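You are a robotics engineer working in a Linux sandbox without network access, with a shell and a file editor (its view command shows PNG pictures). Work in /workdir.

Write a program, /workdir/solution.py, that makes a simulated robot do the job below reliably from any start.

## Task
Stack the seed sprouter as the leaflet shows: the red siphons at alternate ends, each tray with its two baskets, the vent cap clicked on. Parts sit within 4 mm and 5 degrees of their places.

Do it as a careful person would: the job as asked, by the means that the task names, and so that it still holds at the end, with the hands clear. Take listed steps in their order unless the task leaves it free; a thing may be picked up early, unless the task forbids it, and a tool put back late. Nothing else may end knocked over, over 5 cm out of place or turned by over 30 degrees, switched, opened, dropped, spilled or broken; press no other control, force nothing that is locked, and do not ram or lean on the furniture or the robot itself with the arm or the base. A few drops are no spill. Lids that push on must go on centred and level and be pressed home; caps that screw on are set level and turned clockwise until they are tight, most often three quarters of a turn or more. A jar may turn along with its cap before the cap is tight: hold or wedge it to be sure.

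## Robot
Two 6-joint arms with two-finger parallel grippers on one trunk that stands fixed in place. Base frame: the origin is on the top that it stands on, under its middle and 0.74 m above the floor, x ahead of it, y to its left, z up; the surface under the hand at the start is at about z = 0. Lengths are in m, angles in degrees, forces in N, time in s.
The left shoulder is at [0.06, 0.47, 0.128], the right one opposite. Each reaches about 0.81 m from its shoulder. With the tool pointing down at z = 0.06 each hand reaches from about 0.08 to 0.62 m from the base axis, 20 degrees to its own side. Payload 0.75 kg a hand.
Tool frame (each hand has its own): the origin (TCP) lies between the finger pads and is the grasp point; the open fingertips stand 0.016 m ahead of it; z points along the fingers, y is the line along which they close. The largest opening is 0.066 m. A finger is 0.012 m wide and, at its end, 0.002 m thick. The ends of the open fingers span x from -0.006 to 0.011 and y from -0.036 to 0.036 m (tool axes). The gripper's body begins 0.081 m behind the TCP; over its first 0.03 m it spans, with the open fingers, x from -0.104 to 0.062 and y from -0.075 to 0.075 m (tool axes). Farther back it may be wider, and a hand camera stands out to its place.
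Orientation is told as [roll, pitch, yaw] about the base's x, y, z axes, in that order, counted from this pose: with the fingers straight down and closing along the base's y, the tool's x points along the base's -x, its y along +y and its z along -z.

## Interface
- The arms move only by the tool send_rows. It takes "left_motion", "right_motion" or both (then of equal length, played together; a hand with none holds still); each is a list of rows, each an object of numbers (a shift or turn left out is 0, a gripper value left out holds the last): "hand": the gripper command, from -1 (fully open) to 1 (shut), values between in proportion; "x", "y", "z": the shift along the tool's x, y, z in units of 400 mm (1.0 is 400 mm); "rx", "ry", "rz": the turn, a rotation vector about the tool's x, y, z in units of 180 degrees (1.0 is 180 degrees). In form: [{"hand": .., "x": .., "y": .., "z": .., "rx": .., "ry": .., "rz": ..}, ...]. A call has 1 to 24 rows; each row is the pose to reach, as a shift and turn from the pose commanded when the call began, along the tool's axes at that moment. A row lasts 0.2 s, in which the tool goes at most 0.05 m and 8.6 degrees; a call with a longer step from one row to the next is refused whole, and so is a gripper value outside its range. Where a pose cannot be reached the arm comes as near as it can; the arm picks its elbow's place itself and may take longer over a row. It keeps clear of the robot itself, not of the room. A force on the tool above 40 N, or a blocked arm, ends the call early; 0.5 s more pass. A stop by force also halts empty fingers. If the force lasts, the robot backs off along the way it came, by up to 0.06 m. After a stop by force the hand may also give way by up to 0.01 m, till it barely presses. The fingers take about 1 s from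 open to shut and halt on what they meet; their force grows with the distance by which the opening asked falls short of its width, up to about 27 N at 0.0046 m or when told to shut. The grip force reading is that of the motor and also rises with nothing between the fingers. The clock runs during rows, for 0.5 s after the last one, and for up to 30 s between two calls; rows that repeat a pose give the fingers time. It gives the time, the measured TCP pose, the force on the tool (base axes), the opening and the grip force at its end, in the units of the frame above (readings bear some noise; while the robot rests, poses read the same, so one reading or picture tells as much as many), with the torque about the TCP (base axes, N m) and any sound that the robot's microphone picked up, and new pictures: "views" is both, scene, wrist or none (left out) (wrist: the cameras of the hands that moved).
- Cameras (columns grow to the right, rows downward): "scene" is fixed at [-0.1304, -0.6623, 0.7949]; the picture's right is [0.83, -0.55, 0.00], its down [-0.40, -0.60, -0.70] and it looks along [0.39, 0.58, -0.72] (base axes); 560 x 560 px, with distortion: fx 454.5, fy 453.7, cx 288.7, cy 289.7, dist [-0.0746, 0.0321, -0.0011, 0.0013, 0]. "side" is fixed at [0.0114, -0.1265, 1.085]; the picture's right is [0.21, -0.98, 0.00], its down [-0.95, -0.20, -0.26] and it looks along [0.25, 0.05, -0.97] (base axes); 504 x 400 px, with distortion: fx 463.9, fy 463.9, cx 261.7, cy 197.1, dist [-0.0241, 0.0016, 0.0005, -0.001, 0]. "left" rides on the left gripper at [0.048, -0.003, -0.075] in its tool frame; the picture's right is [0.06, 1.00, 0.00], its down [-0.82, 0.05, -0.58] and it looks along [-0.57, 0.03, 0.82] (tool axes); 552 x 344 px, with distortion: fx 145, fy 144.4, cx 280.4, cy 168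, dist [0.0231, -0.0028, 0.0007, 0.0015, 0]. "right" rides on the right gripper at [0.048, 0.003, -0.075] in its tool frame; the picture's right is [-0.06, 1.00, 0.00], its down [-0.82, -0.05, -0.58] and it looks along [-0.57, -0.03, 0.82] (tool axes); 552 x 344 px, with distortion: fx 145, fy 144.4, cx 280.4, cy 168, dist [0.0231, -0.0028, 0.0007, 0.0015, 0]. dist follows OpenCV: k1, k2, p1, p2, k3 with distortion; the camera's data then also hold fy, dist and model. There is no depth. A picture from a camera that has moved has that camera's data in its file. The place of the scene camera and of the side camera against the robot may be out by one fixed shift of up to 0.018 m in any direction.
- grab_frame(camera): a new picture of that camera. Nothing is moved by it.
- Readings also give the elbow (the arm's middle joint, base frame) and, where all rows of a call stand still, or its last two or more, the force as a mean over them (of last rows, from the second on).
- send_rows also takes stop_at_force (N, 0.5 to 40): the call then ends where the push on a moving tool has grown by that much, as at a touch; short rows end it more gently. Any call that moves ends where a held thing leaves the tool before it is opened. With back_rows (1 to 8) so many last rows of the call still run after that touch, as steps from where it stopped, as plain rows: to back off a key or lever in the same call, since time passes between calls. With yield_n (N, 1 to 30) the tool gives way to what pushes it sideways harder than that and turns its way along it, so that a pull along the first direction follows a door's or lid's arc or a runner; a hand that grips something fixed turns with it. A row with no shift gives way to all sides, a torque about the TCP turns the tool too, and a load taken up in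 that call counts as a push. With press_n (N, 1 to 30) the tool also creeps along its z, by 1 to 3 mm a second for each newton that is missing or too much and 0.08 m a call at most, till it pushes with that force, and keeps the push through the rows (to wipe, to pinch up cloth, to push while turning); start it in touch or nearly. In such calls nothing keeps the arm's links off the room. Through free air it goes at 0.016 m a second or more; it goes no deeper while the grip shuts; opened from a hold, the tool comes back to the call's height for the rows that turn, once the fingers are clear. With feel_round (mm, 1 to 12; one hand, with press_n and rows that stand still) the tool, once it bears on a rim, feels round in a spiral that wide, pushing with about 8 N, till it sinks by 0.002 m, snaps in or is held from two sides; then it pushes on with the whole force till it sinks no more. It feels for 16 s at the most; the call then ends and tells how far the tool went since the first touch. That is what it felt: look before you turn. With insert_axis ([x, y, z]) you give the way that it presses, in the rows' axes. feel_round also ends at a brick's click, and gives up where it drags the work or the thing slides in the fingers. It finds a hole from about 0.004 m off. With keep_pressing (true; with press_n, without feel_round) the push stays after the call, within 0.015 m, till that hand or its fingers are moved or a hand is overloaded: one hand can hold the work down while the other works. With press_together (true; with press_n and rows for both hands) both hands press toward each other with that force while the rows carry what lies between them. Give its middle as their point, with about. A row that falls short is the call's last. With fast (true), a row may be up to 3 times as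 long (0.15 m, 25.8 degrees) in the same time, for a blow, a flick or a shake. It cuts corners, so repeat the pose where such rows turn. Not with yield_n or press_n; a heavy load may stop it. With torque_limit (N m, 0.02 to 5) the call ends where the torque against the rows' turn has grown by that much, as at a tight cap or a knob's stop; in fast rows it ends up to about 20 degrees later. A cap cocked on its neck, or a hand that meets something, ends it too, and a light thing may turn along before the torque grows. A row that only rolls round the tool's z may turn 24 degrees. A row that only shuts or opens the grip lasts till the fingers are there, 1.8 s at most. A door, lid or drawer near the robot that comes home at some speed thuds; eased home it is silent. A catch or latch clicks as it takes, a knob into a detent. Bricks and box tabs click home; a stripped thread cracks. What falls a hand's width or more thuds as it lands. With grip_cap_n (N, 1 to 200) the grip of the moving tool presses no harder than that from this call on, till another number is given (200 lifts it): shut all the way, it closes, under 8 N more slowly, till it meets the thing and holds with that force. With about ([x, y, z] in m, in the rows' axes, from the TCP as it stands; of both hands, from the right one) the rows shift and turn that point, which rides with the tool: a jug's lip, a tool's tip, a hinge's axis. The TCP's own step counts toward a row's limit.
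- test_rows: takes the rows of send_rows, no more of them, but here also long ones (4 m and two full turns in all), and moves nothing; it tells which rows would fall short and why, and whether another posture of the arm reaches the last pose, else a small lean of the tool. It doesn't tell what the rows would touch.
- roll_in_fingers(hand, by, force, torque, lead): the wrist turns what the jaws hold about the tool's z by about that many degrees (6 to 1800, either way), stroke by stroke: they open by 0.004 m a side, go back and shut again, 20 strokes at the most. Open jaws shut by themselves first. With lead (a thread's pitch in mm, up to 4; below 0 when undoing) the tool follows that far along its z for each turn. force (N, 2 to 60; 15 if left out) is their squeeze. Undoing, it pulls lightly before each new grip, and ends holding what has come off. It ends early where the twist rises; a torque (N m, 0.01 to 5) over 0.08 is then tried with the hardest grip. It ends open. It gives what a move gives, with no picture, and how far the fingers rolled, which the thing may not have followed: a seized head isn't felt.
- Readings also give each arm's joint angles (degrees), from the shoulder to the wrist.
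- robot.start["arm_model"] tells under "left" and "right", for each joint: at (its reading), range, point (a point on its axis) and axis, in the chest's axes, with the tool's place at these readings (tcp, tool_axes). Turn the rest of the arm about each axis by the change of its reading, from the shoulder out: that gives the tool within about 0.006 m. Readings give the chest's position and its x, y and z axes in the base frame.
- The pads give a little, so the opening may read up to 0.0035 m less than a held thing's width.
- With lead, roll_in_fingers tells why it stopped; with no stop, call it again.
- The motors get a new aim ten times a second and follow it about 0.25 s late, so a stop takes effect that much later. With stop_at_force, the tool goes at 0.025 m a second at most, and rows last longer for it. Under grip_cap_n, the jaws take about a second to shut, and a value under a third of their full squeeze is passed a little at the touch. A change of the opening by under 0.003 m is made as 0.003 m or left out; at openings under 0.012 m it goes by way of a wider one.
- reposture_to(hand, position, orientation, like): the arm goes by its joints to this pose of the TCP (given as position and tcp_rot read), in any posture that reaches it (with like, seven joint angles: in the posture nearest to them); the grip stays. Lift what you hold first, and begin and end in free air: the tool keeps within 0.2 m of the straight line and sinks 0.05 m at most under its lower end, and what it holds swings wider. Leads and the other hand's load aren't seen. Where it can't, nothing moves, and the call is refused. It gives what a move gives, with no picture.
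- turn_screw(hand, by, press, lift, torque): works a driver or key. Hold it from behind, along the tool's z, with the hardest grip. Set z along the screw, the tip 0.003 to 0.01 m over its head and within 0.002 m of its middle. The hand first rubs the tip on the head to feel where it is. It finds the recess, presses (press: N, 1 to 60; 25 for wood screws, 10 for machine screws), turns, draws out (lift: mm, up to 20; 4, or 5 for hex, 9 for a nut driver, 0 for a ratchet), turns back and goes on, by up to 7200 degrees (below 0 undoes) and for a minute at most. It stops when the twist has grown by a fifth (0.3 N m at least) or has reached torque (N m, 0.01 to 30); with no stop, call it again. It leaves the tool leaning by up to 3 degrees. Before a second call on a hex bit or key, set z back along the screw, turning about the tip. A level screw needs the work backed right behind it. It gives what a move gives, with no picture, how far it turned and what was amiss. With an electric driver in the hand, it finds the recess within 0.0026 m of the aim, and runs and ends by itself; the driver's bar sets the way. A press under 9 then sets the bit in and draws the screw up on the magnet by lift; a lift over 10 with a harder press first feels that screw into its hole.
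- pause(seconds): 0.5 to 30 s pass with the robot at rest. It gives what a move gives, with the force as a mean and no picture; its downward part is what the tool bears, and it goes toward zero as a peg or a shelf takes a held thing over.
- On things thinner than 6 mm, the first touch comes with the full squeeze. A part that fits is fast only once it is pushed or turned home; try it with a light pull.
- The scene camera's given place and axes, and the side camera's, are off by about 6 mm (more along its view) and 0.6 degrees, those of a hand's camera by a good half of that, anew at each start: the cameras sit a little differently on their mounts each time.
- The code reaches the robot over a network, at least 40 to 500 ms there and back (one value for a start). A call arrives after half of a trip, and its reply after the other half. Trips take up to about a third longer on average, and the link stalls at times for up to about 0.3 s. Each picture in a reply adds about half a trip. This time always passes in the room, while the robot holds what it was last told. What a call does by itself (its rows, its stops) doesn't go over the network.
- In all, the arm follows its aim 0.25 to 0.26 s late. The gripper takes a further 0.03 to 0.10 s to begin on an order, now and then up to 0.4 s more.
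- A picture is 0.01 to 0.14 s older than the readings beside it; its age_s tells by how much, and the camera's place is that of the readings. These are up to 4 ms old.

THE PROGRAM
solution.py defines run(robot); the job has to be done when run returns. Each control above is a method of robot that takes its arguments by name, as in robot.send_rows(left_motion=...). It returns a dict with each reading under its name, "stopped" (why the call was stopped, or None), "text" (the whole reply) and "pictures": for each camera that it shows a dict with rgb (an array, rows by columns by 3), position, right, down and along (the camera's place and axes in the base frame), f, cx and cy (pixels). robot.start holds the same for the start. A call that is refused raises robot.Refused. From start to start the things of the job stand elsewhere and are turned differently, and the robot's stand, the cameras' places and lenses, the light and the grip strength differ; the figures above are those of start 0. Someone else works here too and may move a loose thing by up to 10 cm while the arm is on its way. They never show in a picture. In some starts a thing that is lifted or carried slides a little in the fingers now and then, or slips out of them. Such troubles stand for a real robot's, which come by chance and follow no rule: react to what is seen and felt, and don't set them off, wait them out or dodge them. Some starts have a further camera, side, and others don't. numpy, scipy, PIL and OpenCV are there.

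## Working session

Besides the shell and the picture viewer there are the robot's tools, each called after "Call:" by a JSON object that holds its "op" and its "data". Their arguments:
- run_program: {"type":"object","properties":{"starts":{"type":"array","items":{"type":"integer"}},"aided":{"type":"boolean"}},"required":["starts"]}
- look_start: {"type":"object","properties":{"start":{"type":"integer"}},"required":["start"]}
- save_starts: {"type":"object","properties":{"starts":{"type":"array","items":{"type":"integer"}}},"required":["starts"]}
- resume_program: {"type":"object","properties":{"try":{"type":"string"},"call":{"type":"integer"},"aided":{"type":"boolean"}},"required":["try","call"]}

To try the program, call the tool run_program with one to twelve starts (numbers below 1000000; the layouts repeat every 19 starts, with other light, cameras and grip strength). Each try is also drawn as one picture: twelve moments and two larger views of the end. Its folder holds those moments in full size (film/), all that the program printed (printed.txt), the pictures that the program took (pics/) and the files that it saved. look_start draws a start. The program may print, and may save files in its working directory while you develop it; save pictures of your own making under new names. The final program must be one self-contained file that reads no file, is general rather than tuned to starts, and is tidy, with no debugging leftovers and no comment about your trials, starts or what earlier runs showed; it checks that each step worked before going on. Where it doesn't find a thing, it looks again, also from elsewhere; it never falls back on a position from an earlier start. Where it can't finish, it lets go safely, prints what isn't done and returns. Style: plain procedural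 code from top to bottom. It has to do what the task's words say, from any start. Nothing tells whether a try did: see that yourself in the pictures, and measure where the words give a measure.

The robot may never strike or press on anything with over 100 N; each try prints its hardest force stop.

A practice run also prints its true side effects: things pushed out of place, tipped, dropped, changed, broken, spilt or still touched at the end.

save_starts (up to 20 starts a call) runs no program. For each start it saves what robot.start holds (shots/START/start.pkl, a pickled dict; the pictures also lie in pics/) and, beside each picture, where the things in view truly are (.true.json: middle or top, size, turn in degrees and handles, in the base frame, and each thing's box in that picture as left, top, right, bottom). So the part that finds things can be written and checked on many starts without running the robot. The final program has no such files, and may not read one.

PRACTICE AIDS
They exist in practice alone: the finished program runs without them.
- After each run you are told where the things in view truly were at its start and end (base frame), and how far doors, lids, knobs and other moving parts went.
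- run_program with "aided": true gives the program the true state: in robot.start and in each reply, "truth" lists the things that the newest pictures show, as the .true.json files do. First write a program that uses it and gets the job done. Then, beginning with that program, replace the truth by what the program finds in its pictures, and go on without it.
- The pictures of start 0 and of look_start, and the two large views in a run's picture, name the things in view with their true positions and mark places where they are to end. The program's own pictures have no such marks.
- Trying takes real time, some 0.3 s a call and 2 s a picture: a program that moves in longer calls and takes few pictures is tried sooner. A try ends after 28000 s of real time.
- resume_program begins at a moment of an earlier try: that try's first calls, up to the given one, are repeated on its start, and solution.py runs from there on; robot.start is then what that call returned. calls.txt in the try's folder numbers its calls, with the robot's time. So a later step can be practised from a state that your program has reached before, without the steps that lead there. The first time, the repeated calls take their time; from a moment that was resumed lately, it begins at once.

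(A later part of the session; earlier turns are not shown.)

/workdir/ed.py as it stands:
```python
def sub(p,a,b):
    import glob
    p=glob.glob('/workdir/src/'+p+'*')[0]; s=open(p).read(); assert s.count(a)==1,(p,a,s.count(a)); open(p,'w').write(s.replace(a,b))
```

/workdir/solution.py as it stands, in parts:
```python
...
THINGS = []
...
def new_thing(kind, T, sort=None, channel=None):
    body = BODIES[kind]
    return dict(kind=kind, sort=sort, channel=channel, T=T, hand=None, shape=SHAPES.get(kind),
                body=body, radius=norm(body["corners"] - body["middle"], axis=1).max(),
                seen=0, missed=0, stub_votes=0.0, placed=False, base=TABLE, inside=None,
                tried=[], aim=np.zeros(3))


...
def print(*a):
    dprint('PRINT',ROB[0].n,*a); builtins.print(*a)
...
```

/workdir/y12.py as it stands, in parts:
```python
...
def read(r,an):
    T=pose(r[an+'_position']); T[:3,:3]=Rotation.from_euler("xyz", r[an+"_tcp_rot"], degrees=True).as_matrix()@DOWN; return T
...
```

Call:
{"op": "run_program", "data": {"starts": [107,119,94,95], "aided": true}}

```text
start 107: the program ran to its end; ended at 354 s after 190 calls; force stops 0; side effects: none; picture: runs/031_start107/film.png
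truly, at the start (base frame, m): sprouter dish middle [0.336, -0.013, 0.026], turned -88.0 degrees; sprouter tray middle [0.208, 0.215, 0.023], turned -75.0 degrees; siphon cap middle [0.314, 0.14, 0.015], turned -73.0 degrees; green seed basket middle [0.524, 0.288, 0.015], turned 127.0 degrees; green seed basket middle [0.648, 0.089, 0.015], turned -88.0 degrees; sprouter tray middle [0.145, -0.235, 0.023], turned -119.0 degrees; siphon cap middle [0.214, 0.052, 0.015], turned -104.0 degrees; orange seed basket middle [0.526, 0.039, 0.015], turned 4.0 degrees; orange seed basket middle [0.468, -0.082, 0.015], turned 83.0 degrees; sprouter tray middle [0.401, 0.196, 0.023], turned -95.0 degrees; siphon cap middle [0.208, -0.05, 0.015], turned -74.0 degrees; purple seed basket middle [0.438, -0.192, 0.015], turned 21.0 degrees; purple seed basket middle [0.459, -0.311, 0.015], turned -13.0 degrees; sprouter lid middle [0.313, -0.282, 0.014], turned -73.0 degrees; vent cap middle [0.141, -0.093, 0.011], turned -67.0 degrees; sprouter leaflet middle [0.626, -0.285, 0.133], turned -91.0 degrees
truly, at the end (base frame, m): sprouter dish middle [0.336, -0.013, 0.026], turned -88.0 degrees; sprouter tray middle [0.208, 0.215, 0.023], turned -75.0 degrees; siphon cap middle [0.314, 0.14, 0.015], turned -73.0 degrees; green seed basket middle [0.524, 0.288, 0.015], turned 127.0 degrees; green seed basket middle [0.465, 0.337, 0.015], turned -89.0 degrees; sprouter tray middle [0.145, -0.235, 0.023], turned -119.0 degrees; siphon cap middle [0.214, 0.052, 0.015], turned -104.0 degrees; orange seed basket middle [0.462, 0.038, 0.015], turned -133.0 degrees; orange seed basket middle [0.463, -0.084, 0.015], turned 84.0 degrees; sprouter tray middle [0.401, 0.196, 0.023],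 turned -95.0 degrees; siphon cap middle [0.208, -0.05, 0.015], turned -74.0 degrees; purple seed basket middle [0.466, -0.204, 0.015], turned -159.0 degrees; purple seed basket middle [0.465, -0.324, 0.015], turned -15.0 degrees; sprouter lid middle [0.313, -0.282, 0.014], turned -73.0 degrees; vent cap middle [0.141, -0.093, 0.011], turned -67.0 degrees; sprouter leaflet middle [0.626, -0.285, 0.133], turned -91.0 degrees
the green basket is not where it was; going on
Not stacked: tray, green basket, green basket, siphon, tray, orange basket, orange basket, siphon, tray, purple basket, purple basket, siphon, lid, vent cap

start 119: the program ran to its end; ended at 400 s after 209 calls; force stops 0; side effects: none; picture: runs/031_start119/film.png
truly, at the start (base frame, m): sprouter dish middle [0.328, -0.026, 0.026], turned -88.0 degrees; sprouter tray middle [0.17, 0.255, 0.023], turned -148.0 degrees; siphon cap middle [0.177, -0.011, 0.015], turned 52.0 degrees; green seed basket middle [0.372, 0.366, 0.015], turned 32.0 degrees; green seed basket middle [0.594, 0.156, 0.015], turned -94.0 degrees; sprouter tray middle [0.153, -0.246, 0.023], turned -121.0 degrees; siphon cap middle [0.124, -0.044, 0.015], turned 143.0 degrees; orange seed basket middle [0.587, 0.006, 0.015], turned 167.0 degrees; orange seed basket middle [0.494, -0.07, 0.015], turned 177.0 degrees; sprouter tray middle [0.378, 0.187, 0.023], turned -94.0 degrees; siphon cap middle [0.239, 0.046, 0.015], turned -90.0 degrees; purple seed basket middle [0.457, -0.195, 0.015], turned -174.0 degrees; purple seed basket middle [0.446, -0.322, 0.015], turned -127.0 degrees; sprouter lid middle [0.311, -0.272, 0.014], turned -93.0 degrees; vent cap middle [0.231, -0.113, 0.011],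 turned -8.0 degrees; sprouter leaflet middle [0.655, -0.298, 0.133], turned -90.0 degrees
truly, at the end (base frame, m): sprouter dish middle [0.328, -0.026, 0.026], turned -88.0 degrees; sprouter tray middle [0.17, 0.255, 0.023], turned -148.0 degrees; siphon cap middle [0.177, -0.011, 0.015], turned 52.0 degrees; green seed basket middle [0.37, 0.354, 0.015], turned 35.0 degrees; green seed basket middle [0.46, 0.054, 0.015], turned 175.0 degrees; sprouter tray middle [0.153, -0.246, 0.023], turned -121.0 degrees; siphon cap middle [0.124, -0.044, 0.015], turned 143.0 degrees; orange seed basket middle [0.459, 0.386, 0.015], turned 32.0 degrees; orange seed basket middle [0.462, -0.068, 0.015], turned 179.0 degrees; sprouter tray middle [0.378, 0.187, 0.023], turned -94.0 degrees; siphon cap middle [0.239, 0.046, 0.015], turned -90.0 degrees; purple seed basket middle [0.464, -0.216, 0.015], turned 6.0 degrees; purple seed basket middle [0.434, -0.335, 0.015], turned -128.0 degrees; sprouter lid middle [0.311, -0.272, 0.014], turned -93.0 degrees; vent cap middle [0.231, -0.113, 0.011], turned -8.0 degrees
Not stacked: tray, green basket, green basket, siphon, tray, orange basket, orange basket, siphon, tray, purple basket, purple basket, siphon, lid, vent cap

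start 94: the program ran to its end; ended at 423 s after 181 calls; force stops 0; side effects: none; picture: runs/031_start94/film.png
truly, at the start (base frame, m): sprouter dish middle [0.324, -0.019, 0.026], turned -93.0 degrees; sprouter tray middle [0.124, 0.159, 0.023], turned 87.0 degrees; siphon cap middle [0.216, 0.017, 0.015], turned -110.0 degrees; green seed basket middle [0.565, 0.299, 0.015], turned -16.0 degrees; green seed basket middle [0.569, 0.169, 0.015], turned 124.0 degrees; sprouter tray middle [0.09, -0.191, 0.023], turned -164.0 degrees; siphon cap middle [0.212, 0.068, 0.015], turned 86.0 degrees; orange seed basket middle [0.493, 0.045, 0.015], turned 120.0 degrees; orange seed basket middle [0.468, -0.058, 0.015], turned -60.0 degrees; sprouter tray middle [0.354, 0.208, 0.023], turned -101.0 degrees; siphon cap middle [0.206, -0.031, 0.015], turned -71.0 degrees; purple seed basket middle [0.44, -0.187, 0.015], turned -2.0 degrees; purple seed basket middle [0.473, -0.357, 0.015], turned 3.0 degrees; sprouter lid middle [0.333, -0.263, 0.014], turned 102.0 degrees; vent cap middle [0.126, -0.056, 0.011], turned 112.0 degrees; sprouter leaflet middle [0.641, -0.349, 0.133], turned -86.0 degrees
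truly, at the end (base frame, m): sprouter dish middle [0.324, -0.019, 0.026], turned -93.0 degrees; sprouter tray middle [0.124, 0.159, 0.023], turned 87.0 degrees; siphon cap middle [0.216, 0.017, 0.015], turned -110.0 degrees; green seed basket middle [0.461, 0.299, 0.015], turned 31.0 degrees; green seed basket middle [0.459, 0.18, 0.015], turned 170.0 degrees; sprouter tray middle [0.09, -0.191, 0.023], turned -164.0 degrees; siphon cap middle [0.212, 0.068, 0.015], turned 86.0 degrees; orange seed basket middle [0.493, 0.045, 0.015], turned 120.0 degrees; orange seed basket middle [0.459, -0.058, 0.015], turned -59.0 degrees; sprouter tray middle [0.354, 0.208, 0.023], turned -101.0 degrees; siphon cap middle [0.206, -0.031, 0.015], turned -71.0 degrees; purple seed basket middle [0.459, -0.237, 0.015], turned 178.0 degrees; purple seed basket middle [0.459, -0.359, 0.015], turned 3.0 degrees; sprouter lid middle [0.333, -0.263, 0.014], turned 102.0 degrees; vent cap middle [0.126, -0.056, 0.011], turned 112.0 degrees
Not stacked: tray, green basket, green basket, siphon, tray, orange basket, orange basket, siphon, tray, purple basket, purple basket, siphon, lid, vent cap

start 95: the program ran to its end; ended at 291 s after 154 calls; force stops 0; side effects: none; picture: runs/031_start95/film.png
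truly, at the start (base frame, m): sprouter dish middle [0.23, -0.02, 0.026], turned -90.0 degrees; sprouter tray middle [0.09, 0.227, 0.023], turned 34.0 degrees; siphon cap middle [0.133, 0.076, 0.015], turned -96.0 degrees; green seed basket middle [0.446, 0.252, 0.015], turned 113.0 degrees; green seed basket middle [0.44, 0.113, 0.015], turned -90.0 degrees; sprouter tray middle [0.07, -0.303, 0.023], turned 175.0 degrees; siphon cap middle [0.126, 0.028, 0.015], turned 156.0 degrees; orange seed basket middle [0.373, 0.011, 0.015], turned -99.0 degrees; orange seed basket middle [0.393, -0.085, 0.015], turned -122.0 degrees; sprouter tray middle [0.293, 0.247, 0.023], turned -90.0 degrees; siphon cap middle [0.126, -0.032, 0.015], turned 75.0 degrees; purple seed basket middle [0.353, -0.195, 0.015], turned 6.0 degrees; purple seed basket middle [0.361, -0.308, 0.015], turned -1.0 degrees; sprouter lid middle [0.244, -0.275, 0.014], turned -83.0 degrees; vent cap middle [0.093, -0.136, 0.011], turned 72.0 degrees; sprouter leaflet middle [0.554, -0.29, 0.133], turned -90.0 degrees
truly, at the end (base frame, m): sprouter dish middle [0.23, -0.02, 0.026], turned -90.0 degrees; sprouter tray middle [0.09, 0.227, 0.023], turned 34.0 degrees; siphon cap middle [0.133, 0.076, 0.015], turned -96.0 degrees; green seed basket middle [0.451, 0.241, 0.015], turned 113.0 degrees; green seed basket middle [0.452, 0.12, 0.015], turned -91.0 degrees; sprouter tray middle [0.07, -0.303, 0.023], turned 175.0 degrees; siphon cap middle [0.126, 0.028, 0.015], turned 156.0 degrees; orange seed basket middle [0.473, 0.02, 0.015], turned -101.0 degrees; orange seed basket middle [0.393, -0.085, 0.015], turned -122.0 degrees; sprouter tray middle [0.293, 0.247, 0.023], turned -90.0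 degrees; siphon cap middle [0.126, -0.032, 0.015], turned 75.0 degrees; purple seed basket middle [0.392, -0.211, 0.015], turned 97.0 degrees; purple seed basket middle [0.362, -0.302, 0.015], turned -1.0 degrees; sprouter lid middle [0.244, -0.275, 0.014], turned -83.0 degrees; vent cap middle [0.093, -0.136, 0.011], turned 72.0 degrees; sprouter leaflet middle [0.554, -0.29, 0.133], turned -90.0 degrees
the orange basket is not where it was; going on
Not stacked: tray, green basket, green basket, siphon, tray, orange basket, orange basket, siphon, tray, purple basket, purple basket, siphon, lid, vent cap
```

```bash
cd /workdir; for s in 107 119 94 95; do echo == $s; f=$(find runs/031_start$s -name dbg.txt); grep -E -A1 "PICK|PRINT|!!|grip" $f | grep -v "^--" | awk '/PICK|PRINT|!!|grip/{print;g=($0~/grip/);next} g{print;g=0}' | cut -c1-150; grep SKEW $f | tr '\n' ' '; echo; done; cat tmp/sim1.txt tmp/sim8.txt | cut -c1-250
```

```text
== 107
PICK orange basket (basket)  [0.465, -0.091, -0.0] left 0 52 cost 21.0 call 42 t 97.4
   grip 20.8
   look 55 thing 0.99/0.78 base -   TRUE [0.47, -0.082] yaw 83.0 tilt 0 z [0.0, 0.03]
PICK orange basket (basket)  [0.524, 0.03, -0.0] left 0 46 cost 21.4 call 66 t 134.5
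   grip 20.8
   look 79 thing 0.98/0.71 base -   TRUE [0.525, 0.039] yaw 4.0 tilt 0 z [0.0, 0.03]
PICK green basket (basket)  [0.525, 0.278, 0.0] left 90 52 cost 21.2 call 94 t 182.3
PRINT 99 the green basket is not where it was; going on
PICK green basket (basket)  [0.647, 0.078, -0.0] left 90 46 cost 12.6 call 101 t 194.0
   grip 6.8
   look 116 thing 0.52/0.59 base -   TRUE [0.649, 0.091] yaw -87.0 tilt 0 z [0.0, 0.03]
PICK purple basket (basket)  [0.454, -0.317, 0.0] right 90 52 cost 10.8 call 138 t 250.6
   grip 6.8
   look 147 thing 0.86/0.56 base -   TRUE [0.459, -0.311] yaw -13.0 tilt 0 z [0.0, 0.03]
PICK purple basket (basket)  [0.434, -0.198, 0.0] right 90 46 cost 20.2 call 158 t 285.9
   grip 6.8
   look 167 thing 0.84/0.60 base -   TRUE [0.437, -0.192] yaw 41.0 tilt 0 z [0.0, 0.03]
PRINT 190 Not stacked: tray, green basket, green basket, siphon, tray, orange basket, orange basket, siphon, tray, purple basket, purple basket, sipho
   SKEW 0.0    SKEW 0.0    SKEW 0.0    SKEW 0.0    SKEW 20.0 
== 119
PICK orange basket (basket)  [0.492, -0.063, 0.0] left 90 52 cost 12.6 call 40 t 70.4
   grip 6.9
   look 52 thing 0.91/0.61 base -   TRUE [0.496, -0.07] yaw 177.0 tilt 0 z [0.0, 0.03]
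PICK orange basket (basket)  [0.585, 0.013, -0.0] left 0 46 cost 14.0 call 68 t 140.0
   grip 20.8
   look 81 thing 0.98/0.71 base -   TRUE [0.588, 0.007] yaw 167.0 tilt 0 z [0.0, 0.03]
PICK green basket (basket)  [0.372, 0.371, 0.0] left 90 52 cost 21.0 call 97 t 188.7
   grip 6.9
   look 106 thing 1.00/0.63 base -   TRUE [0.373, 0.366] yaw 12.0 tilt 0 z [0.0, 0.03]
PICK green basket (basket)  [0.593, 0.161, -0.0] left 90 46 cost 12.4 call 119 t 222.8
   grip 6.9
   look 134 thing 0.77/0.62 base -   TRUE [0.594, 0.157] yaw -94.0 tilt 0 z [0.0, 0.03]
PICK purple basket (basket)  [0.454, -0.187, 0.0] right 90 52 cost 16.9 call 151 t 273.1
   grip 6.9
   look 163 thing 0.93/0.59 base -   TRUE [0.457, -0.195] yaw -174.0 tilt 0 z [0.0, 0.03]
PICK purple basket (basket)  [0.442, -0.316, -0.0] right 90 46 cost 18.5 call 181 t 331.0
   grip 6.9
   look 191 thing 0.96/0.60 base -   TRUE [0.445, -0.323] yaw -147.0 tilt 0 z [0.0, 0.03]
PRINT 209 Not stacked: tray, green basket, green basket, siphon, tray, orange basket, orange basket, siphon, tray, purple basket, purple basket, sipho
   SKEW 0.0    SKEW 0.0    SKEW -20.0    SKEW 0.0    SKEW 0.0    SKEW -20.0 
== 94
PICK orange basket (basket)  [0.468, -0.06, 0.0] right 0 46 cost 13.1 call 40 t 86.3
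   grip 20.9
   look 48 thing 0.99/0.66 base -   TRUE [0.468, -0.058] yaw -60.0 tilt 0 z [0.0, 0.03]
PICK green basket (basket)  [0.566, 0.301, 0.0] left 90 52 cost 21.9 call 60 t 153.1
   grip 6.9
   look 73 thing 0.90/0.63 base -   TRUE [0.567, 0.299] yaw 4.0 tilt 0 z [0.0, 0.03]
PICK green basket (basket)  [0.57, 0.168, 0.0] left 90 46 cost 9.9 call 87 t 208.4
   grip 6.9
   look 106 thing 0.76/0.64 base -   TRUE [0.567, 0.171] yaw 125.0 tilt 0 z [0.0, 0.03]
PICK purple basket (basket)  [0.442, -0.19, -0.0] right 90 52 cost 14.2 call 118 t 268.4
   grip 6.9
   look 133 thing 0.94/0.58 base -   TRUE [0.441, -0.187] yaw -2.0 tilt 0 z [0.0, 0.03]
PICK purple basket (basket)  [0.475, -0.358, -0.0] right 90 46 cost 18.3 call 154 t 346.7
   grip 6.9
   look 164 thing 1.00/0.57 base -   TRUE [0.473, -0.357] yaw -18.0 tilt 0 z [0.0, 0.03]
PRINT 181 Not stacked: tray, green basket, green basket, siphon, tray, orange basket, orange basket, siphon, tray, purple basket, purple basket, sipho
   SKEW 0.0    SKEW 20.0    SKEW 0.0    SKEW 0.0    SKEW -20.0 
== 95
PICK orange basket (basket)  [0.38, 0.012, 0.0] left 0 46 cost 17.0 call 40 t 66.9
PRINT 43 the orange basket is not where it was; going on
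PICK green basket (basket)  [0.456, 0.252, 0.0] left 90 52 cost 28.7 call 45 t 101.6
   grip 6.8
   look 53 thing 0.86/0.63 base -   TRUE [0.446, 0.252] yaw 133.0 tilt 0 z [0.0, 0.03]
PICK green basket (basket)  [0.449, 0.112, -0.0] left 90 46 cost 8.9 call 66 t 132.3
   grip 6.8
   look 80 thing 0.81/0.65 base -   TRUE [0.44, 0.114] yaw -89.0 tilt 0 z [0.0, 0.03]
PICK purple basket (basket)  [0.36, -0.193, 0.0] right 90 52 cost 14.4 call 94 t 174.5
   grip 6.8
   look 105 thing 0.86/0.62 base -   TRUE [0.354, -0.195] yaw 6.0 tilt 0 z [0.0, 0.03]
PICK purple basket (basket)  [0.369, -0.304, 0.0] right 90 46 cost 18.3 call 128 t 229.4
   grip 6.8
   look 139 thing 0.90/0.58 base -   TRUE [0.361, -0.308] yaw 18.0 tilt 0 z [0.0, 0.03]
PRINT 154 Not stacked: tray, green basket, green basket, siphon, tray, orange basket, orange basket, siphon, tray, purple basket, purple basket, sipho
   SKEW 20.0    SKEW 0.0    SKEW 0.0    SKEW 20.0 
   (0.0, 'tray', [0.18, 0.184], 160, 'l', 90, 0, '')
   (3.0, 'green basket', [0.539, 0.29], 114, 'l', 90, 0, '')
   (20.3, 'green basket', [0.642, 0.058], 99, 'l', 90, -40, '')
   (1.4, 'siphon', [0.206, 0.067], -17, 'r', 0, 0, '')
   (0.0, 'tray', [0.244, -0.299], 88, 'r', -90, 0, '')
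   (3.9, 'orange basket', [0.474, -0.078], -101, 'r', 90, 8, '')
   (3.8, 'orange basket', [0.533, 0.015], 23, 'l', 90, 24, '')
   (1.3, 'siphon', [0.185, -0.039], 23, 'l', 0, 0, '')
   (0.7, 'tray', [0.345, 0.235], 97, 'l', -90, -8, '')
   (6.9, 'purple basket', [0.496, -0.226], -148, 'r', 0, 16, '')
   (0.6, 'purple basket', [0.419, -0.398], -83, 'r', 90, -8, '')
   (1.3, 'siphon', [0.148, 0.053], 73, 'r', 0, 0, '')
   (1.0, 'lid', [0.386, -0.227], -96, 'r', 120, -16, '')
   (1.0, 'vent cap', [0.199, -0.103], 62, 'r', 0, -16, '')
1 far 0.713 44s picks 14 worst (20.3, 'green basket', [0.642, 0.058], 99, 'l', 90, -40, '') []
   (0.0, 'tray', [0.105, 0.258], 126, 'l', -90, 0, '')
   (7.0, 'green basket', [0.589, 0.164], 145, 'l', 0, 16, '')
   (0.0, 'green basket', [0.432, 0.397], 167, 'l', 90, 0, '')
   (1.8, 'siphon', [0.207, 0.154], 147, 'l', 0, 8, '')
   (0.0, 'tray', [0.202, -0.216], -75, 'r', 90, 0, '')
   (2.9, 'orange basket', [0.429, 0.142], -163, 'l', 90, 0, '')
   (0.5, 'orange basket', [0.407, -0.022], -71, 'r', 90, 8, '')
   (1.3, 'siphon', [0.086, 0.113], 153, 'l', 0, 0, '')
   (0.0, 'tray', [0.32, 0.289], -92, 'l', 90, 0, '')
   (7.1, 'purple basket', [0.374, -0.407], 150, 'r', 0, -16, '')
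   (1.1, 'purple basket', [0.423, -0.158], 130, 'r', 90, 16, '')
   (5.0, 'siphon', [0.091, -0.015], 105, 'r', 0, 16, '')
   (1.0, 'lid', [0.316, -0.203], -86, 'r', 120, -16, '')
   (1.3, 'vent cap', [0.148, -0.056], -51, 'r', 0, -16, '')
8 far 0.611 134s picks 16 worst (7.1, 'purple basket', [0.374, -0.407], 150, 'r', 0, -16, '') ['the left arm has no free way; trying again', 'the left arm has no free way; trying again']
```

```bash
cd /workdir; cat src/p*.py > solution.py; python -m pyflakes solution.py; awk 'length>120' solution.py | wc -l; wc solution.py; sed -n 1,60p src/p1_geometry.py; sed -n 196,270p src/p1_geometry.py; cat src/p3_vision.py
```

```text
0
 1904 10953 81456 solution.py
"""Stack the seed sprouter: three trays with baskets and siphons, the lid and the vent cap.

The hand cameras find the parts by their outlines. One Kalman filter holds the
places of the parts and the errors of both arms, and every picture refines it.
Lengths are in metres and angles in radians; a pose is a 4 x 4 matrix.
"""
import cv2
import numpy as np
from numpy.linalg import inv, norm
from scipy.linalg import block_diag
from scipy.optimize import linear_sum_assignment
from scipy.spatial import ConvexHull
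from scipy.spatial.transform import Rotation

MM = 1e-3
DEG = np.pi / 180
X, Y, Z = np.eye(3)


class Trouble(Exception):
    """A step did not work."""


# ---------------------------------------------------------------- poses and shapes

def pose(shift=(0, 0, 0), turn=(0, 0, 0)):
    T = np.eye(4)
    T[:3, :3] = cv2.Rodrigues(np.array(turn, float))[0]
    T[:3, 3] = shift
    return T


def upright(x, y, z=0.0, yaw=0.0):
    return pose((x, y, z), Z * yaw)


def raised(T, height):
    return pose(Z * height) @ T


def twist(T):
    """The shift and the rotation vector of a pose."""
    return np.r_[T[:3, 3], Rotation.from_matrix(T[:3, :3]).as_rotvec()]


def adjoint(T):
    """Carries a small twist from the frame T into the frame that T is given in."""
    R = T[:3, :3]
    return np.block([[R, np.cross(T[:3, 3], R.T).T], [np.zeros((3, 3)), R]])


def apply(T, points):
    return points @ T[:3, :3].T + T[:3, 3]


def yaw_of(T):
    return np.arctan2(T[1, 0], T[0, 0])


def tilt_of(T):
    "tray": ("tray", 3, "pale", (0.0, 0.03)),
    "vent cap": ("cap", 1, "white", (0.05, 0.02)),
}
CHANNELS = {
    "pale": (1 / 3, 1 / 3, 1 / 3),
    "white": (0.5, -0.5, 1),
    "green": (-0.5, 1, -0.5),
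    "orange": (1, 0, -1),
    "purple": (0.5, -1, 0.5),
    "red": (1, -1, 0),
}
COLOURLESS = ("pale", "white")

STUB = np.array([63.5, 0, 27]) * MM

# One finger as convex pieces, in mm: tool x, distance outward from the pad, tool z.
FINGER = [
    [(x, t, z) for xs, ts, z in (((-1.5, 8), (0, 2), 16), ((-16, 18), (6, 25), -36),
                                 ((-20, 18), (7, 25), -59)) for x in xs for t in ts],
    [(x, t, z) for x, z in ((18, -38), (21.5, -43), (24, -49), (23.5, -55), (18, -60))
     for t in (6, 26)],
    [(x, t, z) for x in (-20, 18) for t, z in ((7, -59), (26, -59), (7, -81), (42, -81))],
]


def finger_pieces(width):
    return [(np.array(piece) * MM + Y * width / 2) * (1, side, 1)
            for side in (-1, 1) for piece in FINGER]


# ---------------------------------------------------------------- the filter

# A node is a dict whose pose "T" is estimated; "at" gives its rows in the covariance.
FILTER = dict(nodes=[], cov=np.zeros((0, 0)))
THINGS = []


def add_node(node, T, cov):
    n = len(FILTER["cov"])
    FILTER["cov"] = np.pad(FILTER["cov"], (0, 6))
    FILTER["nodes"].append(node)
    node["at"] = slice(n, n + 6)
    reset_node(node, T, cov)
    return node


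def reset_node(node, T, cov):
    node["T"] = T
    FILTER["cov"][node["at"]] = 0
    FILTER["cov"][:, node["at"]] = 0
    loosen_node(node, cov)


def loosen_node(node, cov):
    FILTER["cov"][node["at"], node["at"]] += cov


def update_filter(jacobian, prior, shift, posterior):
    """Takes in that the twist jacobian @ state, of covariance prior, was found to be shift."""
    gain = np.linalg.solve(prior, jacobian @ FILTER["cov"]).T
    change = gain @ shift
    cov = FILTER["cov"] - gain @ (prior - posterior) @ gain.T
    FILTER["cov"] = (cov + cov.T) / 2
    for node in FILTER["nodes"]:
        node["T"] = node["T"] @ pose(*change[node["at"]].reshape(2, 3))


def narrow_filter(jacobian, cov, shift=0.0):
    """Takes in that the twist jacobian @ state is shift, to within cov."""
    prior = jacobian @ FILTER["cov"] @ jacobian.T
    posterior = inv(inv(prior) + inv(cov))
    update_filter(jacobian, prior, (posterior @ inv(cov) * shift).sum(1), posterior)


# ---------------------------------------------------------------- pictures

SEEN = 0.6
FAINTEST = 2.0


def camera_pose(picture):
    T = pose(picture["position"])
    axes = np.array([picture["right"], picture["down"], picture["along"]]).T
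    T[:3, :3] = Rotation.from_matrix(axes).as_matrix()
    return T


def pixels(view, points):
    """Projects points given in the camera's frame."""
    lens = view["lens"]
    depth = np.maximum(points[..., 2], 1e-4)
    x, y = np.clip(points[..., 0] / depth, -3, 3), np.clip(points[..., 1] / depth, -3, 3)
    k1, k2, p1, p2, k3 = lens["dist"]
    r2 = np.minimum(x * x + y * y, 7)
    gain = 1 + r2 * (k1 + r2 * (k2 + r2 * k3))
    u = lens["f"] * (x * gain + 2 * p1 * x * y + p2 * (r2 + 2 * x * x)) + lens["cx"]
    v = lens["fy"] * (y * gain + p1 * (r2 + 2 * y * y) + 2 * p2 * x * y) + lens["cy"]
    return np.stack([u, v], -1).astype(np.float32)


def sample(image, uv, border=cv2.BORDER_REPLICATE):
    if len(uv) == 0:
        return np.zeros(uv.shape[:-1] + image.shape[2:], np.float32)
    if uv.ndim == 2:
        return sample(image, uv[None], border)[0]
    return cv2.remap(image, uv.astype(np.float32), None, cv2.INTER_LINEAR, borderMode=border)


def camera_frames(view):
    """The frames at which the nodes of the arm's errors act; the last one is the camera."""
    arm = view["arm"]
    frames = chain(arm, view["q"])
    mount = frames[7] @ arm["mount"] @ arm["errors"][7]["T"]
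    return frames[:7] + [mount, mount @ arm["errors"][8]["T"]]


def make_view(arm, picture):
    """Prepares a picture: its colours are balanced so that the mat is grey."""
    view = dict(arm=arm, lens=picture, width=arm["width"], q=arm["q"])
    open_view(view)
    rgb = cv2.GaussianBlur(picture["rgb"].astype(np.float32), (0, 0), 0.6)
    ground = np.mgrid[-0.1:0.7:0.01, -0.55:0.55:0.01, 0:1].reshape(3, -1).T
    uv = pixels(view, apply(inv(camera_frames(view)[-1]), ground))
    seen = sample(rgb, uv[sample(view["free"], uv, cv2.BORDER_CONSTANT) > 0.99])
    if arm["held"] is None and len(seen) > 100:
        arm["mat"] = np.median(seen[seen.sum(1) <= np.percentile(seen.sum(1), 60)], axis=0) + 1
    mat = arm["mat"]
    view["rgb"] = rgb * (mat.mean() / mat)
    view["mat"] = mat.mean()
    view["channels"] = {name: view["rgb"] @ np.float32(mix) for name, mix in CHANNELS.items()}
    light = view["channels"]["pale"] + np.float32(view["mat"])
    for name, channel in view["channels"].items():
        channel *= 80 / view["mat"] if name in COLOURLESS else 160 / light
    return view


def open_view(view):
    """Gives the view an error of its own in the filter, and masks the fingers."""
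    arm = view["arm"]
    reset_node(arm["errors"][8], np.eye(4), spread(0.3, 0.3, 0.12, 0.12))
    to_camera = inv(arm["mount"] @ arm["errors"][7]["T"])
    free = np.zeros(view["lens"]["rgb"].shape[:2], np.float32)
    free[2:-2, 2:-2] = 1
    for piece in finger_pieces(view["width"]):
        points = apply(to_camera, piece)
        points = np.vstack([points + d * MM for d in (X, -X, Y, -Y)])
        cv2.fillConvexPoly(free, cv2.convexHull(pixels(view, points).astype(np.int32)), 0)
    view["free"] = cv2.erode(free, np.ones((3, 3)))


def world_pose(thing):
    """A held thing's pose is kept in the frame of its hand's camera."""
    arm = thing["hand"]
    if arm is None:
        return thing["T"]
    return tool_pose(arm) @ arm["mount"] @ arm["errors"][7]["T"] @ thing["T"]


def predict(view, thing):
    """The thing's pose in the camera's frame, and how the filter's nodes move it."""
    jacobian = np.zeros((6, len(FILTER["cov"])))
    if "at" in thing:
        jacobian[:, thing["at"]] = np.eye(6)
    if thing["hand"] is view["arm"]:
        return thing["T"], jacobian
    frames = camera_frames(view)
    to_thing = inv(world_pose(thing))
    for node, frame in zip(view["arm"]["errors"], frames):
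        jacobian[:, node["at"]] = -adjoint(to_thing @ frame)
    return inv(to_thing @ frames[-1]), jacobian


def neighbours(view, thing):
    """The other things near the line of sight, with their poses in the camera's frame."""
    to_camera = inv(camera_frames(view)[-1])
    poses = [(other, other["T"] if other["hand"] is view["arm"] else to_camera @ world_pose(other))
             for other in THINGS if other is not thing and other is not thing["inside"]]
    middle = apply(predict(view, thing)[0], thing["body"]["middle"])
    near = []
    for other, T in poses:
        centre = apply(T, other["body"]["middle"])
        apart = np.arccos(np.clip(centre @ middle / norm(centre) / norm(middle), -1, 1))
        if apart < 0.1 + 1.3 * (other["radius"] / norm(centre) + thing["radius"] / norm(middle)):
            near.append((other, T))
    return near


def visible_outline(view, thing, T, others):
    """The free part of a thing's outline: pixels, outward normals, and their motion per twist."""
    step = 2 * max(norm(T[:3, 3]), 0.08) / view["lens"]["f"]
    step = min(step, thing["radius"] / 6)
    points, tangent, normal = silhouette(thing["shape"], inv(T)[:3, 3], step)
    total = len(points)
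    uv = pixels(view, apply(T, points))
    keep = (sample(view["free"], uv, cv2.BORDER_CONSTANT) > 0.99) & (apply(T, points)[:, 2] > 0.02)
    for other, U in others:
        confusing = other["channel"] and thing["channel"] in ("pale", other["channel"])
        for out in (0, 1.2 * step):
            probe = apply(inv(U) @ T, points + normal * out)
            keep &= entry(other["body"], inv(U)[:3, 3], probe) >= (np.inf if confusing else 1)
    points, tangent, normal, uv = points[keep], tangent[keep], normal[keep], uv[keep]
    motion = np.stack([pixels(view, apply(T, points + d * MM)) - pixels(view, apply(T, points - d * MM))
                       for d in (X, Y, Z)], -1) / (2 * MM)
    along = np.einsum("nij,nj->ni", motion, tangent)
    across = np.c_[along[:, 1], -along[:, 0]] / (norm(along, axis=1)[:, None] + 1e-9)
    across *= np.sign(np.einsum("ni,nij,nj->n", across, motion, normal))[:, None]
    push = np.einsum("ni,nij->nj", across, motion)
    return uv, across, np.c_[push, np.cross(points, push)], len(uv) / max(total, 1)


def nearest_edges(view, channel, uv, across, reach):
    """Along each normal, the offset and the strength of the best edge that is brighter inside."""
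    s = np.arange(-2 * reach.max(initial=1) - 1, 2 * reach.max(initial=1) + 1.01, 0.25)
    line = uv[:, None] + s[:, None] * across[:, None]
    profile = sample(view["channels"][channel], line)
    free = sample(view["free"], line, cv2.BORDER_CONSTANT)[:, 2:-2] > 0.5
    slope, s = (profile[:, :-4] - profile[:, 4:]) * free, s[2:-2]
    left, middle, right = slope[:, :-2], slope[:, 1:-1], slope[:, 2:]
    peak = (middle >= left) & (middle > right) & (middle > 0) & free[:, :-2] & free[:, 2:]
    worth = np.sqrt(middle * peak) * np.exp(-0.5 * (s[1:-1] / reach[:, None]) ** 2)
    i, k = np.arange(len(uv)), worth.argmax(1)
    a, b, c = left[i, k], middle[i, k], right[i, k]
    return s[1:-1][k] + 0.125 * np.clip((a - c) / (a - 2 * b + c - 1e-9), -1, 1), b * peak[i, k]


def fit_outlines(view, things):
    """Fits the things' outlines to the picture together, within what the filter allows.

    Gives a record for each thing that is in view, and the prior covariance of their twists.
    """
    fits = []
    for thing in things:
        T, jacobian = predict(view, thing)
        fit = dict(thing=thing, T=T, jacobian=jacobian, others=neighbours(view, thing))
        if len(visible_outline(view, thing, T, fit["others"])[0]) >= 12:
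            fits.append(fit)
    if not fits:
        return [], None
    # Each fit has seven unknowns: the twist, and how far the edges are shifted outward by blur.
    jacobian = np.vstack([np.pad(fit["jacobian"], ((0, 1), (0, 0))) for fit in fits])
    prior = jacobian @ FILTER["cov"] @ jacobian.T
    for k, fit in enumerate(fits):
        fit["rows"] = slice(7 * k, 7 * k + 7)
        prior[fit["rows"], fit["rows"]] += model_error(fit["thing"], fit["T"])
    stiffness, x = inv(prior), np.zeros(len(prior))
    for limit in (12, 7, 4.5, 3, 2, 1.3, 1, 1):
        for fit in fits:
            match_edges(view, fit, x[fit["rows"]], prior[fit["rows"], fit["rows"]], limit)
        for narrowing in (1, 0.5, 0.3, 0.3):
            information, pull = stiffness.copy(), np.zeros(len(x))
            for fit in fits:
                J, rows = fit["motion"], fit["rows"]
                miss = (J @ x[rows] - fit["goal"]) / np.maximum(0.35, narrowing * fit["reach"])
                weight = fit["clear"] / (1 + miss ** 2) / (0.3 ** 2 * max(1, len(J) / 40))
                fit["information"], fit["pull"] = (J.T * weight) @ J, (J.T * weight) @ fit["goal"]
                information[rows, rows] += fit["information"]
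                pull[rows] = fit["pull"]
            x = np.linalg.solve(information, pull)
    for fit in fits:
        fit["shift"] = x[fit["rows"]]
        fit["support"] = support(fit)
    return fits, prior


def model_error(thing, T):
    """How far one fit may be off for reasons that all its edges share."""
    far = norm(T[:3, 3])
    cov = np.pad(spread(0.05 + 0.5 * far, 0.05 + 0.5 * far, 0.1 + 2 * far, 0.1 + 0.5 * far), (0, 1))
    cov[:3, :3] += np.outer(inv(T)[:3, 3], inv(T)[:3, 3]) * 0.004 ** 2
    cov[6, 6] = 0.3 ** 2
    if "at" not in thing:
        cov[:6, :6] += thing["doubt"]
    return cov


def match_edges(view, fit, shift, prior, limit):
    thing = fit["thing"]
    T = fit["T"] @ pose(shift[:3], shift[3:6])
    uv, across, motion, fit["share"] = visible_outline(view, thing, T, fit["others"])
    motion = np.c_[motion, np.ones(len(uv))]
    reach = np.clip(1.5 * np.sqrt(np.einsum("ni,ij,nj->n", motion, prior, motion)), 1, limit)
    offset, strength = nearest_edges(view, thing["channel"], uv, across, reach)
    fit.update(motion=motion, reach=reach, goal=offset + motion[:, :6] @ shift[:6],
               clear=strength > FAINTEST, strength=strength)


def on_edge(fit, slack=0.0):
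    """Which points of the outline have an edge within 0.9 pixels, or within slack on the thing."""
    limit = np.maximum(0.9, slack * norm(fit["motion"][:, :3], axis=1))
    return fit["clear"] & (abs(fit["motion"] @ fit["shift"] - fit["goal"]) < limit)


def support(fit):
    """The share of the outline that lies on an edge, in the direction where it is least."""
    if len(fit["goal"]) < 12 or abs(fit["shift"][6]) > 1.6:
        return 0.0
    good = on_edge(fit, 0.9 * MM)
    level = fit["motion"][:, [0, 1, 5]] / [1, 1, fit["thing"]["radius"]]
    floor = np.eye(3) * 0.02 * (level ** 2).sum()
    ratio = np.linalg.solve(level.T @ level + floor, level[good].T @ level[good] + floor * good.mean())
    return np.linalg.eigvals(ratio).real.min()


def observe(view, things):
    """Refines the filter with those outlines that are seen where expected. Gives all fits."""
    fits, prior = fit_outlines(view, things)
    taken = [fit for fit in fits if fit["support"] > SEEN]
    if taken:
        rows = np.concatenate([np.r_[fit["rows"]] for fit in taken])
        prior = prior[np.ix_(rows, rows)]
        posterior = inv(inv(prior) + block_diag(*(fit["information"] for fit in taken)))
        jacobian = np.vstack([np.pad(fit["jacobian"], ((0, 1), (0, 0))) for fit in taken])
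        shift = posterior @ np.concatenate([fit["pull"] for fit in taken])
        update_filter(jacobian, prior, shift, posterior)
    return fits
python3.13: No module named pyflakes
```

```bash
cd /workdir; cat src/p4_find.py; python - <<'EOF'
import ast,re
s=open('/workdir/solution.py').read()
t=ast.parse(s)
names=[n.name for n in t.body if isinstance(n,(ast.FunctionDef,ast.ClassDef))]
for n in t.body:
    if isinstance(n,ast.Assign):
        for x in ast.walk(n.targets[0]):
            if isinstance(x,ast.Name): names.append(x.id)
for n in names:
    if len(re.findall(r'\b'+n+r'\b',s))<2: print('unused',n)
EOF
```

```text
# ---------------------------------------------------------------- finding things

# For each sort of which a part has got lost, where that was; and the sorts that may have fallen over.
LAST_SEEN = {}
UPSET = set()


def new_thing(kind, T, sort=None, channel=None):
    body = BODIES[kind]
    return dict(kind=kind, sort=sort, channel=channel, T=T, hand=None, shape=SHAPES.get(kind),
                body=body, radius=norm(body["corners"] - body["middle"], axis=1).max(),
                seen=0, missed=0, stub_votes=0.0, placed=False, base=TABLE, inside=None,
                tried=[], aim=np.zeros(3))


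def forget(thing):
    THINGS[:] = [other for other in THINGS if other is not thing]


def on_plane(view, image, xs, ys, z):
    """The image as it lies on a level plane, and where it is in free view."""
    grid = np.stack(np.meshgrid(xs, ys, [z], indexing="ij"), -1)[:, :, 0]
    points = apply(inv(camera_frames(view)[-1]), grid)
    uv = pixels(view, points)
    free = (sample(view["free"], uv, cv2.BORDER_CONSTANT) > 0.99) & (points[..., 2] > 0.02)
    return sample(image, uv), free


def edge_maps(view, channel, xs, ys, z, slack):
    """For 24 directions, how well an edge that faces that way shows near each cell of a plane."""
    image, free = on_plane(view, view["channels"][channel], xs, ys, z)
    gx, gy = cv2.Sobel(image, -1, 0, 1, scale=1 / 8), cv2.Sobel(image, -1, 1, 0, scale=1 / 8)
    size = np.sqrt(gx * gx + gy * gy + 3.0 ** 2)
    maps = []
    for a in np.arange(24) * np.pi / 12:
        facing = np.maximum(-(gx * np.float32(np.cos(a)) + gy * np.float32(np.sin(a))) / size, 0)
        near = cv2.dilate(facing * facing * facing * free, np.ones((slack, slack)))
        maps.append(np.where(free, near, np.float32(np.nan)))
    return np.array(maps)


def candidates(view, sort):
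    """The most likely poses of a sort of part that stands on the mat."""
    kind, _, channel, _ = SORTS[sort]
    rings = np.array(OUTLINES[kind]) * MM
    if kind in ROUND:
        facing, along, yaws = np.arange(12) * np.pi / 6, 0, [0.0]
    else:
        facing, along = np.repeat(np.arange(4) * np.pi / 2, 6), np.tile(np.linspace(-0.75, 0.75, 6), 4)
        yaws = np.arange(0, 180, 6) * DEG
    unit = np.array([np.cos(facing) - along * np.sin(facing), np.sin(facing) + along * np.cos(facing)])
    cell, cells, border = 2.5 * MM, 170, 48
    eye = camera_frames(view)[-1][:3, 3]
    xs, ys = (eye[k] + np.arange(-cells, cells + 1) * cell for k in (0, 1))
    maps = [edge_maps(view, channel, xs, ys, z, 5 if length > 0.1 else 3) for length, _, z in rings]
    inside, free = on_plane(view, view["channels"][channel], xs, ys, rings[0, 2] / 2)
    likely = cv2.dilate(inside * free, np.ones((7, 7))) > (100 if channel in COLOURLESS else 10)
    stride = 1 if kind in ROUND else 2
    i, j = np.array(np.nonzero(likely[border:-border:stride, border:-border:stride])) * stride + border
    found = []
    for yaw in yaws:
        angle, edges, outward = facing + yaw, [], []
        for (length, width, z), edge_map in zip(rings, maps):
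            offsets = upright(0, 0, 0, yaw)[:2, :2] @ (unit * [[length], [width]]) / 2 / cell
            I, J = np.round(offsets)[:, None].astype(int) + np.array([i, j])[:, :, None]
            edges.append(edge_map[np.round(angle * 12 / np.pi).astype(int) % 24, I, J])
            outward.append(((I - cells) * np.cos(angle) + (J - cells) * np.sin(angle)) / (eye[2] - z))
        edge = np.where(outward[0] > outward[1], *edges)
        score = np.nan_to_num(edge, nan=0.25).mean(1) * (np.isnan(edge).mean(1) < 0.45)
        found += [(score[k], xs[i[k]], ys[j[k]], yaw) for k in np.nonzero(score > 0.4)[0]]
    best = []
    for _, x, y, yaw in sorted(found, reverse=True):
        if len(best) < 6 and all(np.hypot(x - T[0, 3], y - T[1, 3]) > 15 * MM for T in best):
            best.append(upright(x, y, 0, yaw))
    return best


def tint(view, T, points):
    uv = pixels(view, apply(T, points))
    colours = sample(view["rgb"], uv[sample(view["free"], uv, cv2.BORDER_CONSTANT) > 0.99])
    if len(colours) < 6:
        return np.full(2, np.nan)
    r, g, b = np.median(colours, axis=0)
    return np.array([r - g, (r + g) / 2 - b]) * 3 / (r + g + b + 1)


def is_reversed(view, thing, T):
    """Whether a round part at T shows its dark bore where its top should be, or the other way round."""
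    if thing["sort"] not in UPSET:
        return False
    kind = SORTS[thing["sort"]][0]
    radius, _, height = BODIES[kind]["corners"].max(0)
    T = T @ FALLEN.get(thing["kind"], np.eye(4))
    eye = inv(T)[:3, 3] - Z * height / 2
    end = np.vstack([0 * X, disc(1.64 * radius / MM, 0)]) + Z * height * (eye[2] > 0)
    uv = pixels(view, apply(T, end))
    if abs(eye[2]) < 0.4 * norm(eye) or sample(view["free"], uv, cv2.BORDER_CONSTANT).min() < 0.99:
        return False
    red = sample(view["rgb"], uv)[:, 0]
    return (red[0] < 0.75 * np.median(red[1:])) == (eye[2] > 0)


def looks_right(view, thing, T):
    """Whether the colours in and around the outline at T are those of the part on the mat."""
    points, _, normal = silhouette(thing["shape"], inv(T)[:3, 3], thing["radius"] / 8)
    middle = thing["shape"][0]["middle"]
    within = tint(view, T, middle + (points - middle) * (0.92 if thing["kind"] == "basket" else 0.6))
    own = SORTS[thing["sort"]][3]
    return (norm(within - own) < 0.15 + 0.5 * norm(own)
            and norm(tint(view, T, points + normal * 8 * MM)) < 0.3)


def is_known(thing):
    """Whether the middle of a new thing stands within a known one, or the other way round."""
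    for other in THINGS:
        for outer, inner in ((thing, other), (other, thing)):
            point = apply(inv(world_pose(outer)) @ world_pose(inner), inner["body"]["middle"])
            if distance(outer["body"], point) < 4 * MM:
                return True
    return False


def postures(sort, T):
    """The things that a part at T may be, the upright one first."""
    kind, _, channel, _ = SORTS[sort]
    ways = [(kind, 0)]
    if sort in UPSET:
        ways += [("upturned " + kind, 0)] + [("lying " + kind, yaw * DEG) for yaw in range(0, 360, 15)]
    return [new_thing(kind, T @ upright(0, 0, 0, yaw), sort, channel) for kind, yaw in ways]


def likeness(view, thing):
    """Fits a thing that is not yet known to the view. Gives how well it shows there; 0 if it does not."""
    if is_known(thing):
        return 0
    thing["doubt"] = spread(3, 0.05, 0.02, 3)
    for fit in fit_outlines(view, [thing])[0]:
        T = fit["T"] @ pose(fit["shift"][:3], fit["shift"][3:6])
        if fit["support"] > 0.68 and fit["share"] > 0.55 and looks_right(view, thing, T):
            thing["T"] = thing["T"] @ upright(*fit["shift"][:2], 0, fit["shift"][5])
            if not is_known(thing):
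                return on_edge(fit).mean() - 0.05 * (thing["kind"] in FALLEN) - 0.3 * is_reversed(view, thing, T)
    return 0


def discover(view, sort):
    """Gives the parts of a sort that the view shows and that are not yet known."""
    found = []
    for T in candidates(view, sort):
        things = postures(sort, T)
        scores = [likeness(view, thing) for thing in things]
        if max(scores) > 0:
            thing = things[np.argmax(scores)]
            # From afar the postures look alike.
            if norm(predict(view, thing)[0][:3, 3]) > 0.19:
                thing = postures(sort, thing["T"])[0]
            add_node(thing, thing["T"], spread(100, 0.05, 0.02, 60))
            jacobian = predict(view, thing)[1][[0, 1, 5]]
            narrow_filter(jacobian, np.diag([4 * MM, 4 * MM, 4 * DEG]) ** 2)
            THINGS.append(thing)
            found.append(thing)
    return found


def turn_about(thing):
    half_turn = upright(0, 0, 0, np.pi)
    thing["T"] = thing["T"] @ half_turn
    FILTER["cov"][thing["at"]] = adjoint(half_turn) @ FILTER["cov"][thing["at"]]
    FILTER["cov"][:, thing["at"]] = FILTER["cov"][:, thing["at"]] @ adjoint(half_turn).T


def vote_on_stub(view, tray):
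    """Turns a tray about if the black hole of its stub shows at the other end."""
    T = predict(view, tray)[0]
    holes = np.mgrid[-3:3.1, -3:3.1, 0:1].reshape(3, -1).T * MM
    for end in (1, -1):
        centres = holes + STUB * (end, 1, 1)
        uv = pixels(view, apply(T, centres[:, None] + np.vstack([0 * X, disc(9, 0)])))
        if sample(view["free"], uv, cv2.BORDER_CONSTANT).min() > 0.99:
            pale = sample(view["channels"]["pale"], uv)
            dark = (1 - pale[:, 0] / np.percentile(pale[:, 1:], 30, axis=1)).max()
            tray["stub_votes"] += end * (min(dark, 0.3) - 0.08)
    if tray["stub_votes"] < 0:
        tray["stub_votes"] *= -1
        turn_about(tray)


def track(view):
    """Refines everything that is near, and counts what was and what was not seen."""
    near = [thing for thing in THINGS if thing["shape"] and thing["hand"] in (None, view["arm"])
            and norm(predict(view, thing)[0][:3, 3]) < 0.45]
    for thing in THINGS:
        thing["fit"] = None
    for fit in observe(view, near):
        thing = fit["thing"]
        thing["fit"] = fit
        if fit["support"] > SEEN:
            thing["seen"] += 1
            if thing["kind"] == "tray" and thing["hand"] is None and not thing["placed"]:
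                vote_on_stub(view, thing)
        elif fit["support"] < 0.35 and fit["share"] > 0.5:
            thing["missed"] += 1


def of_sort(sort):
    return [thing for thing in THINGS if thing["sort"] == sort]


def merit(thing):
    """How much speaks for a thing being there."""
    return thing["seen"] - 2 * thing["missed"]


def study(views, sorts):
    """Goes through the views, finds the parts of these sorts, and keeps the best of each."""
    for thing in THINGS:
        thing.update(seen=0, missed=0, stub_votes=0.0)
    for view in views:
        open_view(view)
        track(view)
        wanted = [sort for sort in sorts if sum(merit(thing) > 2 for thing in of_sort(sort)) < SORTS[sort][1]]
        if sum((discover(view, sort) for sort in wanted), []):
            track(view)
        for thing in list(THINGS):
            if thing["missed"] > thing["seen"]:
                forget(thing)
    for sort in sorts:
        for rank, thing in enumerate(sorted(of_sort(sort), key=merit, reverse=True)):
            if rank >= SORTS[sort][1] or merit(thing) < 1:
                forget(thing)


def find_leaflet(views):
    """The leaflet's foot is a straight edge with the mat in front of it, and it has two ends."""
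    cell = 5 * MM
    xs, ys = np.arange(0.3, 0.75, cell), np.arange(-0.7, 0.7, cell)
    total, weight = np.zeros((2, len(xs), len(ys)), np.float32)
    for view in views:
        pale, free = on_plane(view, view["channels"]["pale"], xs, ys, 0.0)
        behind, before = np.roll(pale, -1, 0), np.roll(pale, 1, 0)
        free &= np.roll(free, -1, 0) & np.roll(free, 1, 0)
        total += free * np.clip(np.log((behind + 1) / (before + 1)) / 0.4, 0, 1)
        weight += free
    edge = total / (weight + 0.5)
    best = (0, 0, 0, 0)
    for slant in np.arange(-20, 21) * DEG:
        kernel = np.zeros((41, 121), np.float32)
        for s in range(-56, 57):
            kernel[20 - round(s * np.sin(slant)), 60 + round(s * np.cos(slant))] += 1 if abs(s) <= 42 else -1
        score = cv2.filter2D(edge, -1, kernel / 85, borderType=cv2.BORDER_CONSTANT)
        i, j = np.unravel_index(score.argmax(), score.shape)
        best = max(best, (score[i, j], xs[i], ys[j], slant))
    score, x, y, slant = best
    if score > 0.3:
        T = upright(x, y, 0, slant - np.pi / 2) @ pose(Y * 96.5 * MM)
        THINGS.append(new_thing("leaflet", T, channel="pale"))
    return score


unused run
```

```bash
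cd /workdir; cat > /tmp/e3.py <<'EOF'
from ed import sub
sub('p4','''        THINGS.append(new_thing("leaflet", T, channel="pale"))
    return score
''','''        THINGS.append(new_thing("leaflet", T, channel="pale"))
''')
EOF
PYTHONPATH=. python /tmp/e3.py; cat src/p*.py > solution.py; cat > chk.py <<'EOF'
import symtable,builtins,ast
s=open('solution.py').read()
top=symtable.symtable(s,'s','exec'); G={x.get_name() for x in top.get_symbols() if x.is_assigned() or x.is_imported() or x.is_namespace()}
def walk(t):
    for x in t.get_symbols():
        if x.is_global() and x.is_referenced() and x.get_name() not in G and not hasattr(builtins,x.get_name()): print('undefined',t.get_name(),x.get_name())
    for c in t.get_children(): walk(c)
walk(top)
for f in ast.walk(ast.parse(s)):
    if isinstance(f,ast.FunctionDef):
        st={n.id for n in ast.walk(f) if isinstance(n,ast.Name) and isinstance(n.ctx,ast.Store)}|{a.arg for a in f.args.args}
        ld={n.id for n in ast.walk(f) if isinstance(n,ast.Name) and isinstance(n.ctx,ast.Load)}
        if st-ld-{'_'}: print('unused local',f.name,st-ld-{'_'})
print('checked',len(s.splitlines()),'lines; longest',max(map(len,s.splitlines())))
EOF
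python chk.py; grep -n -E "open\(|pickle|truth|print\(" solution.py; rm -rf tmp/src032; cp -r src tmp/src032; cp solution.py tmp/sol032.py
```

```text
unused local make_view {'channel'}
checked 1903 lines; longest 118
1796:                    print(f"{trouble}; going on")
1824:                print(f"{trouble}; trying again")
1894:        print(trouble)
1902:            print(trouble)
1903:    print("Not stacked: " + ", ".join(sort for sort, _ in left_over) if left_over else "The sprouter is stacked.")
```

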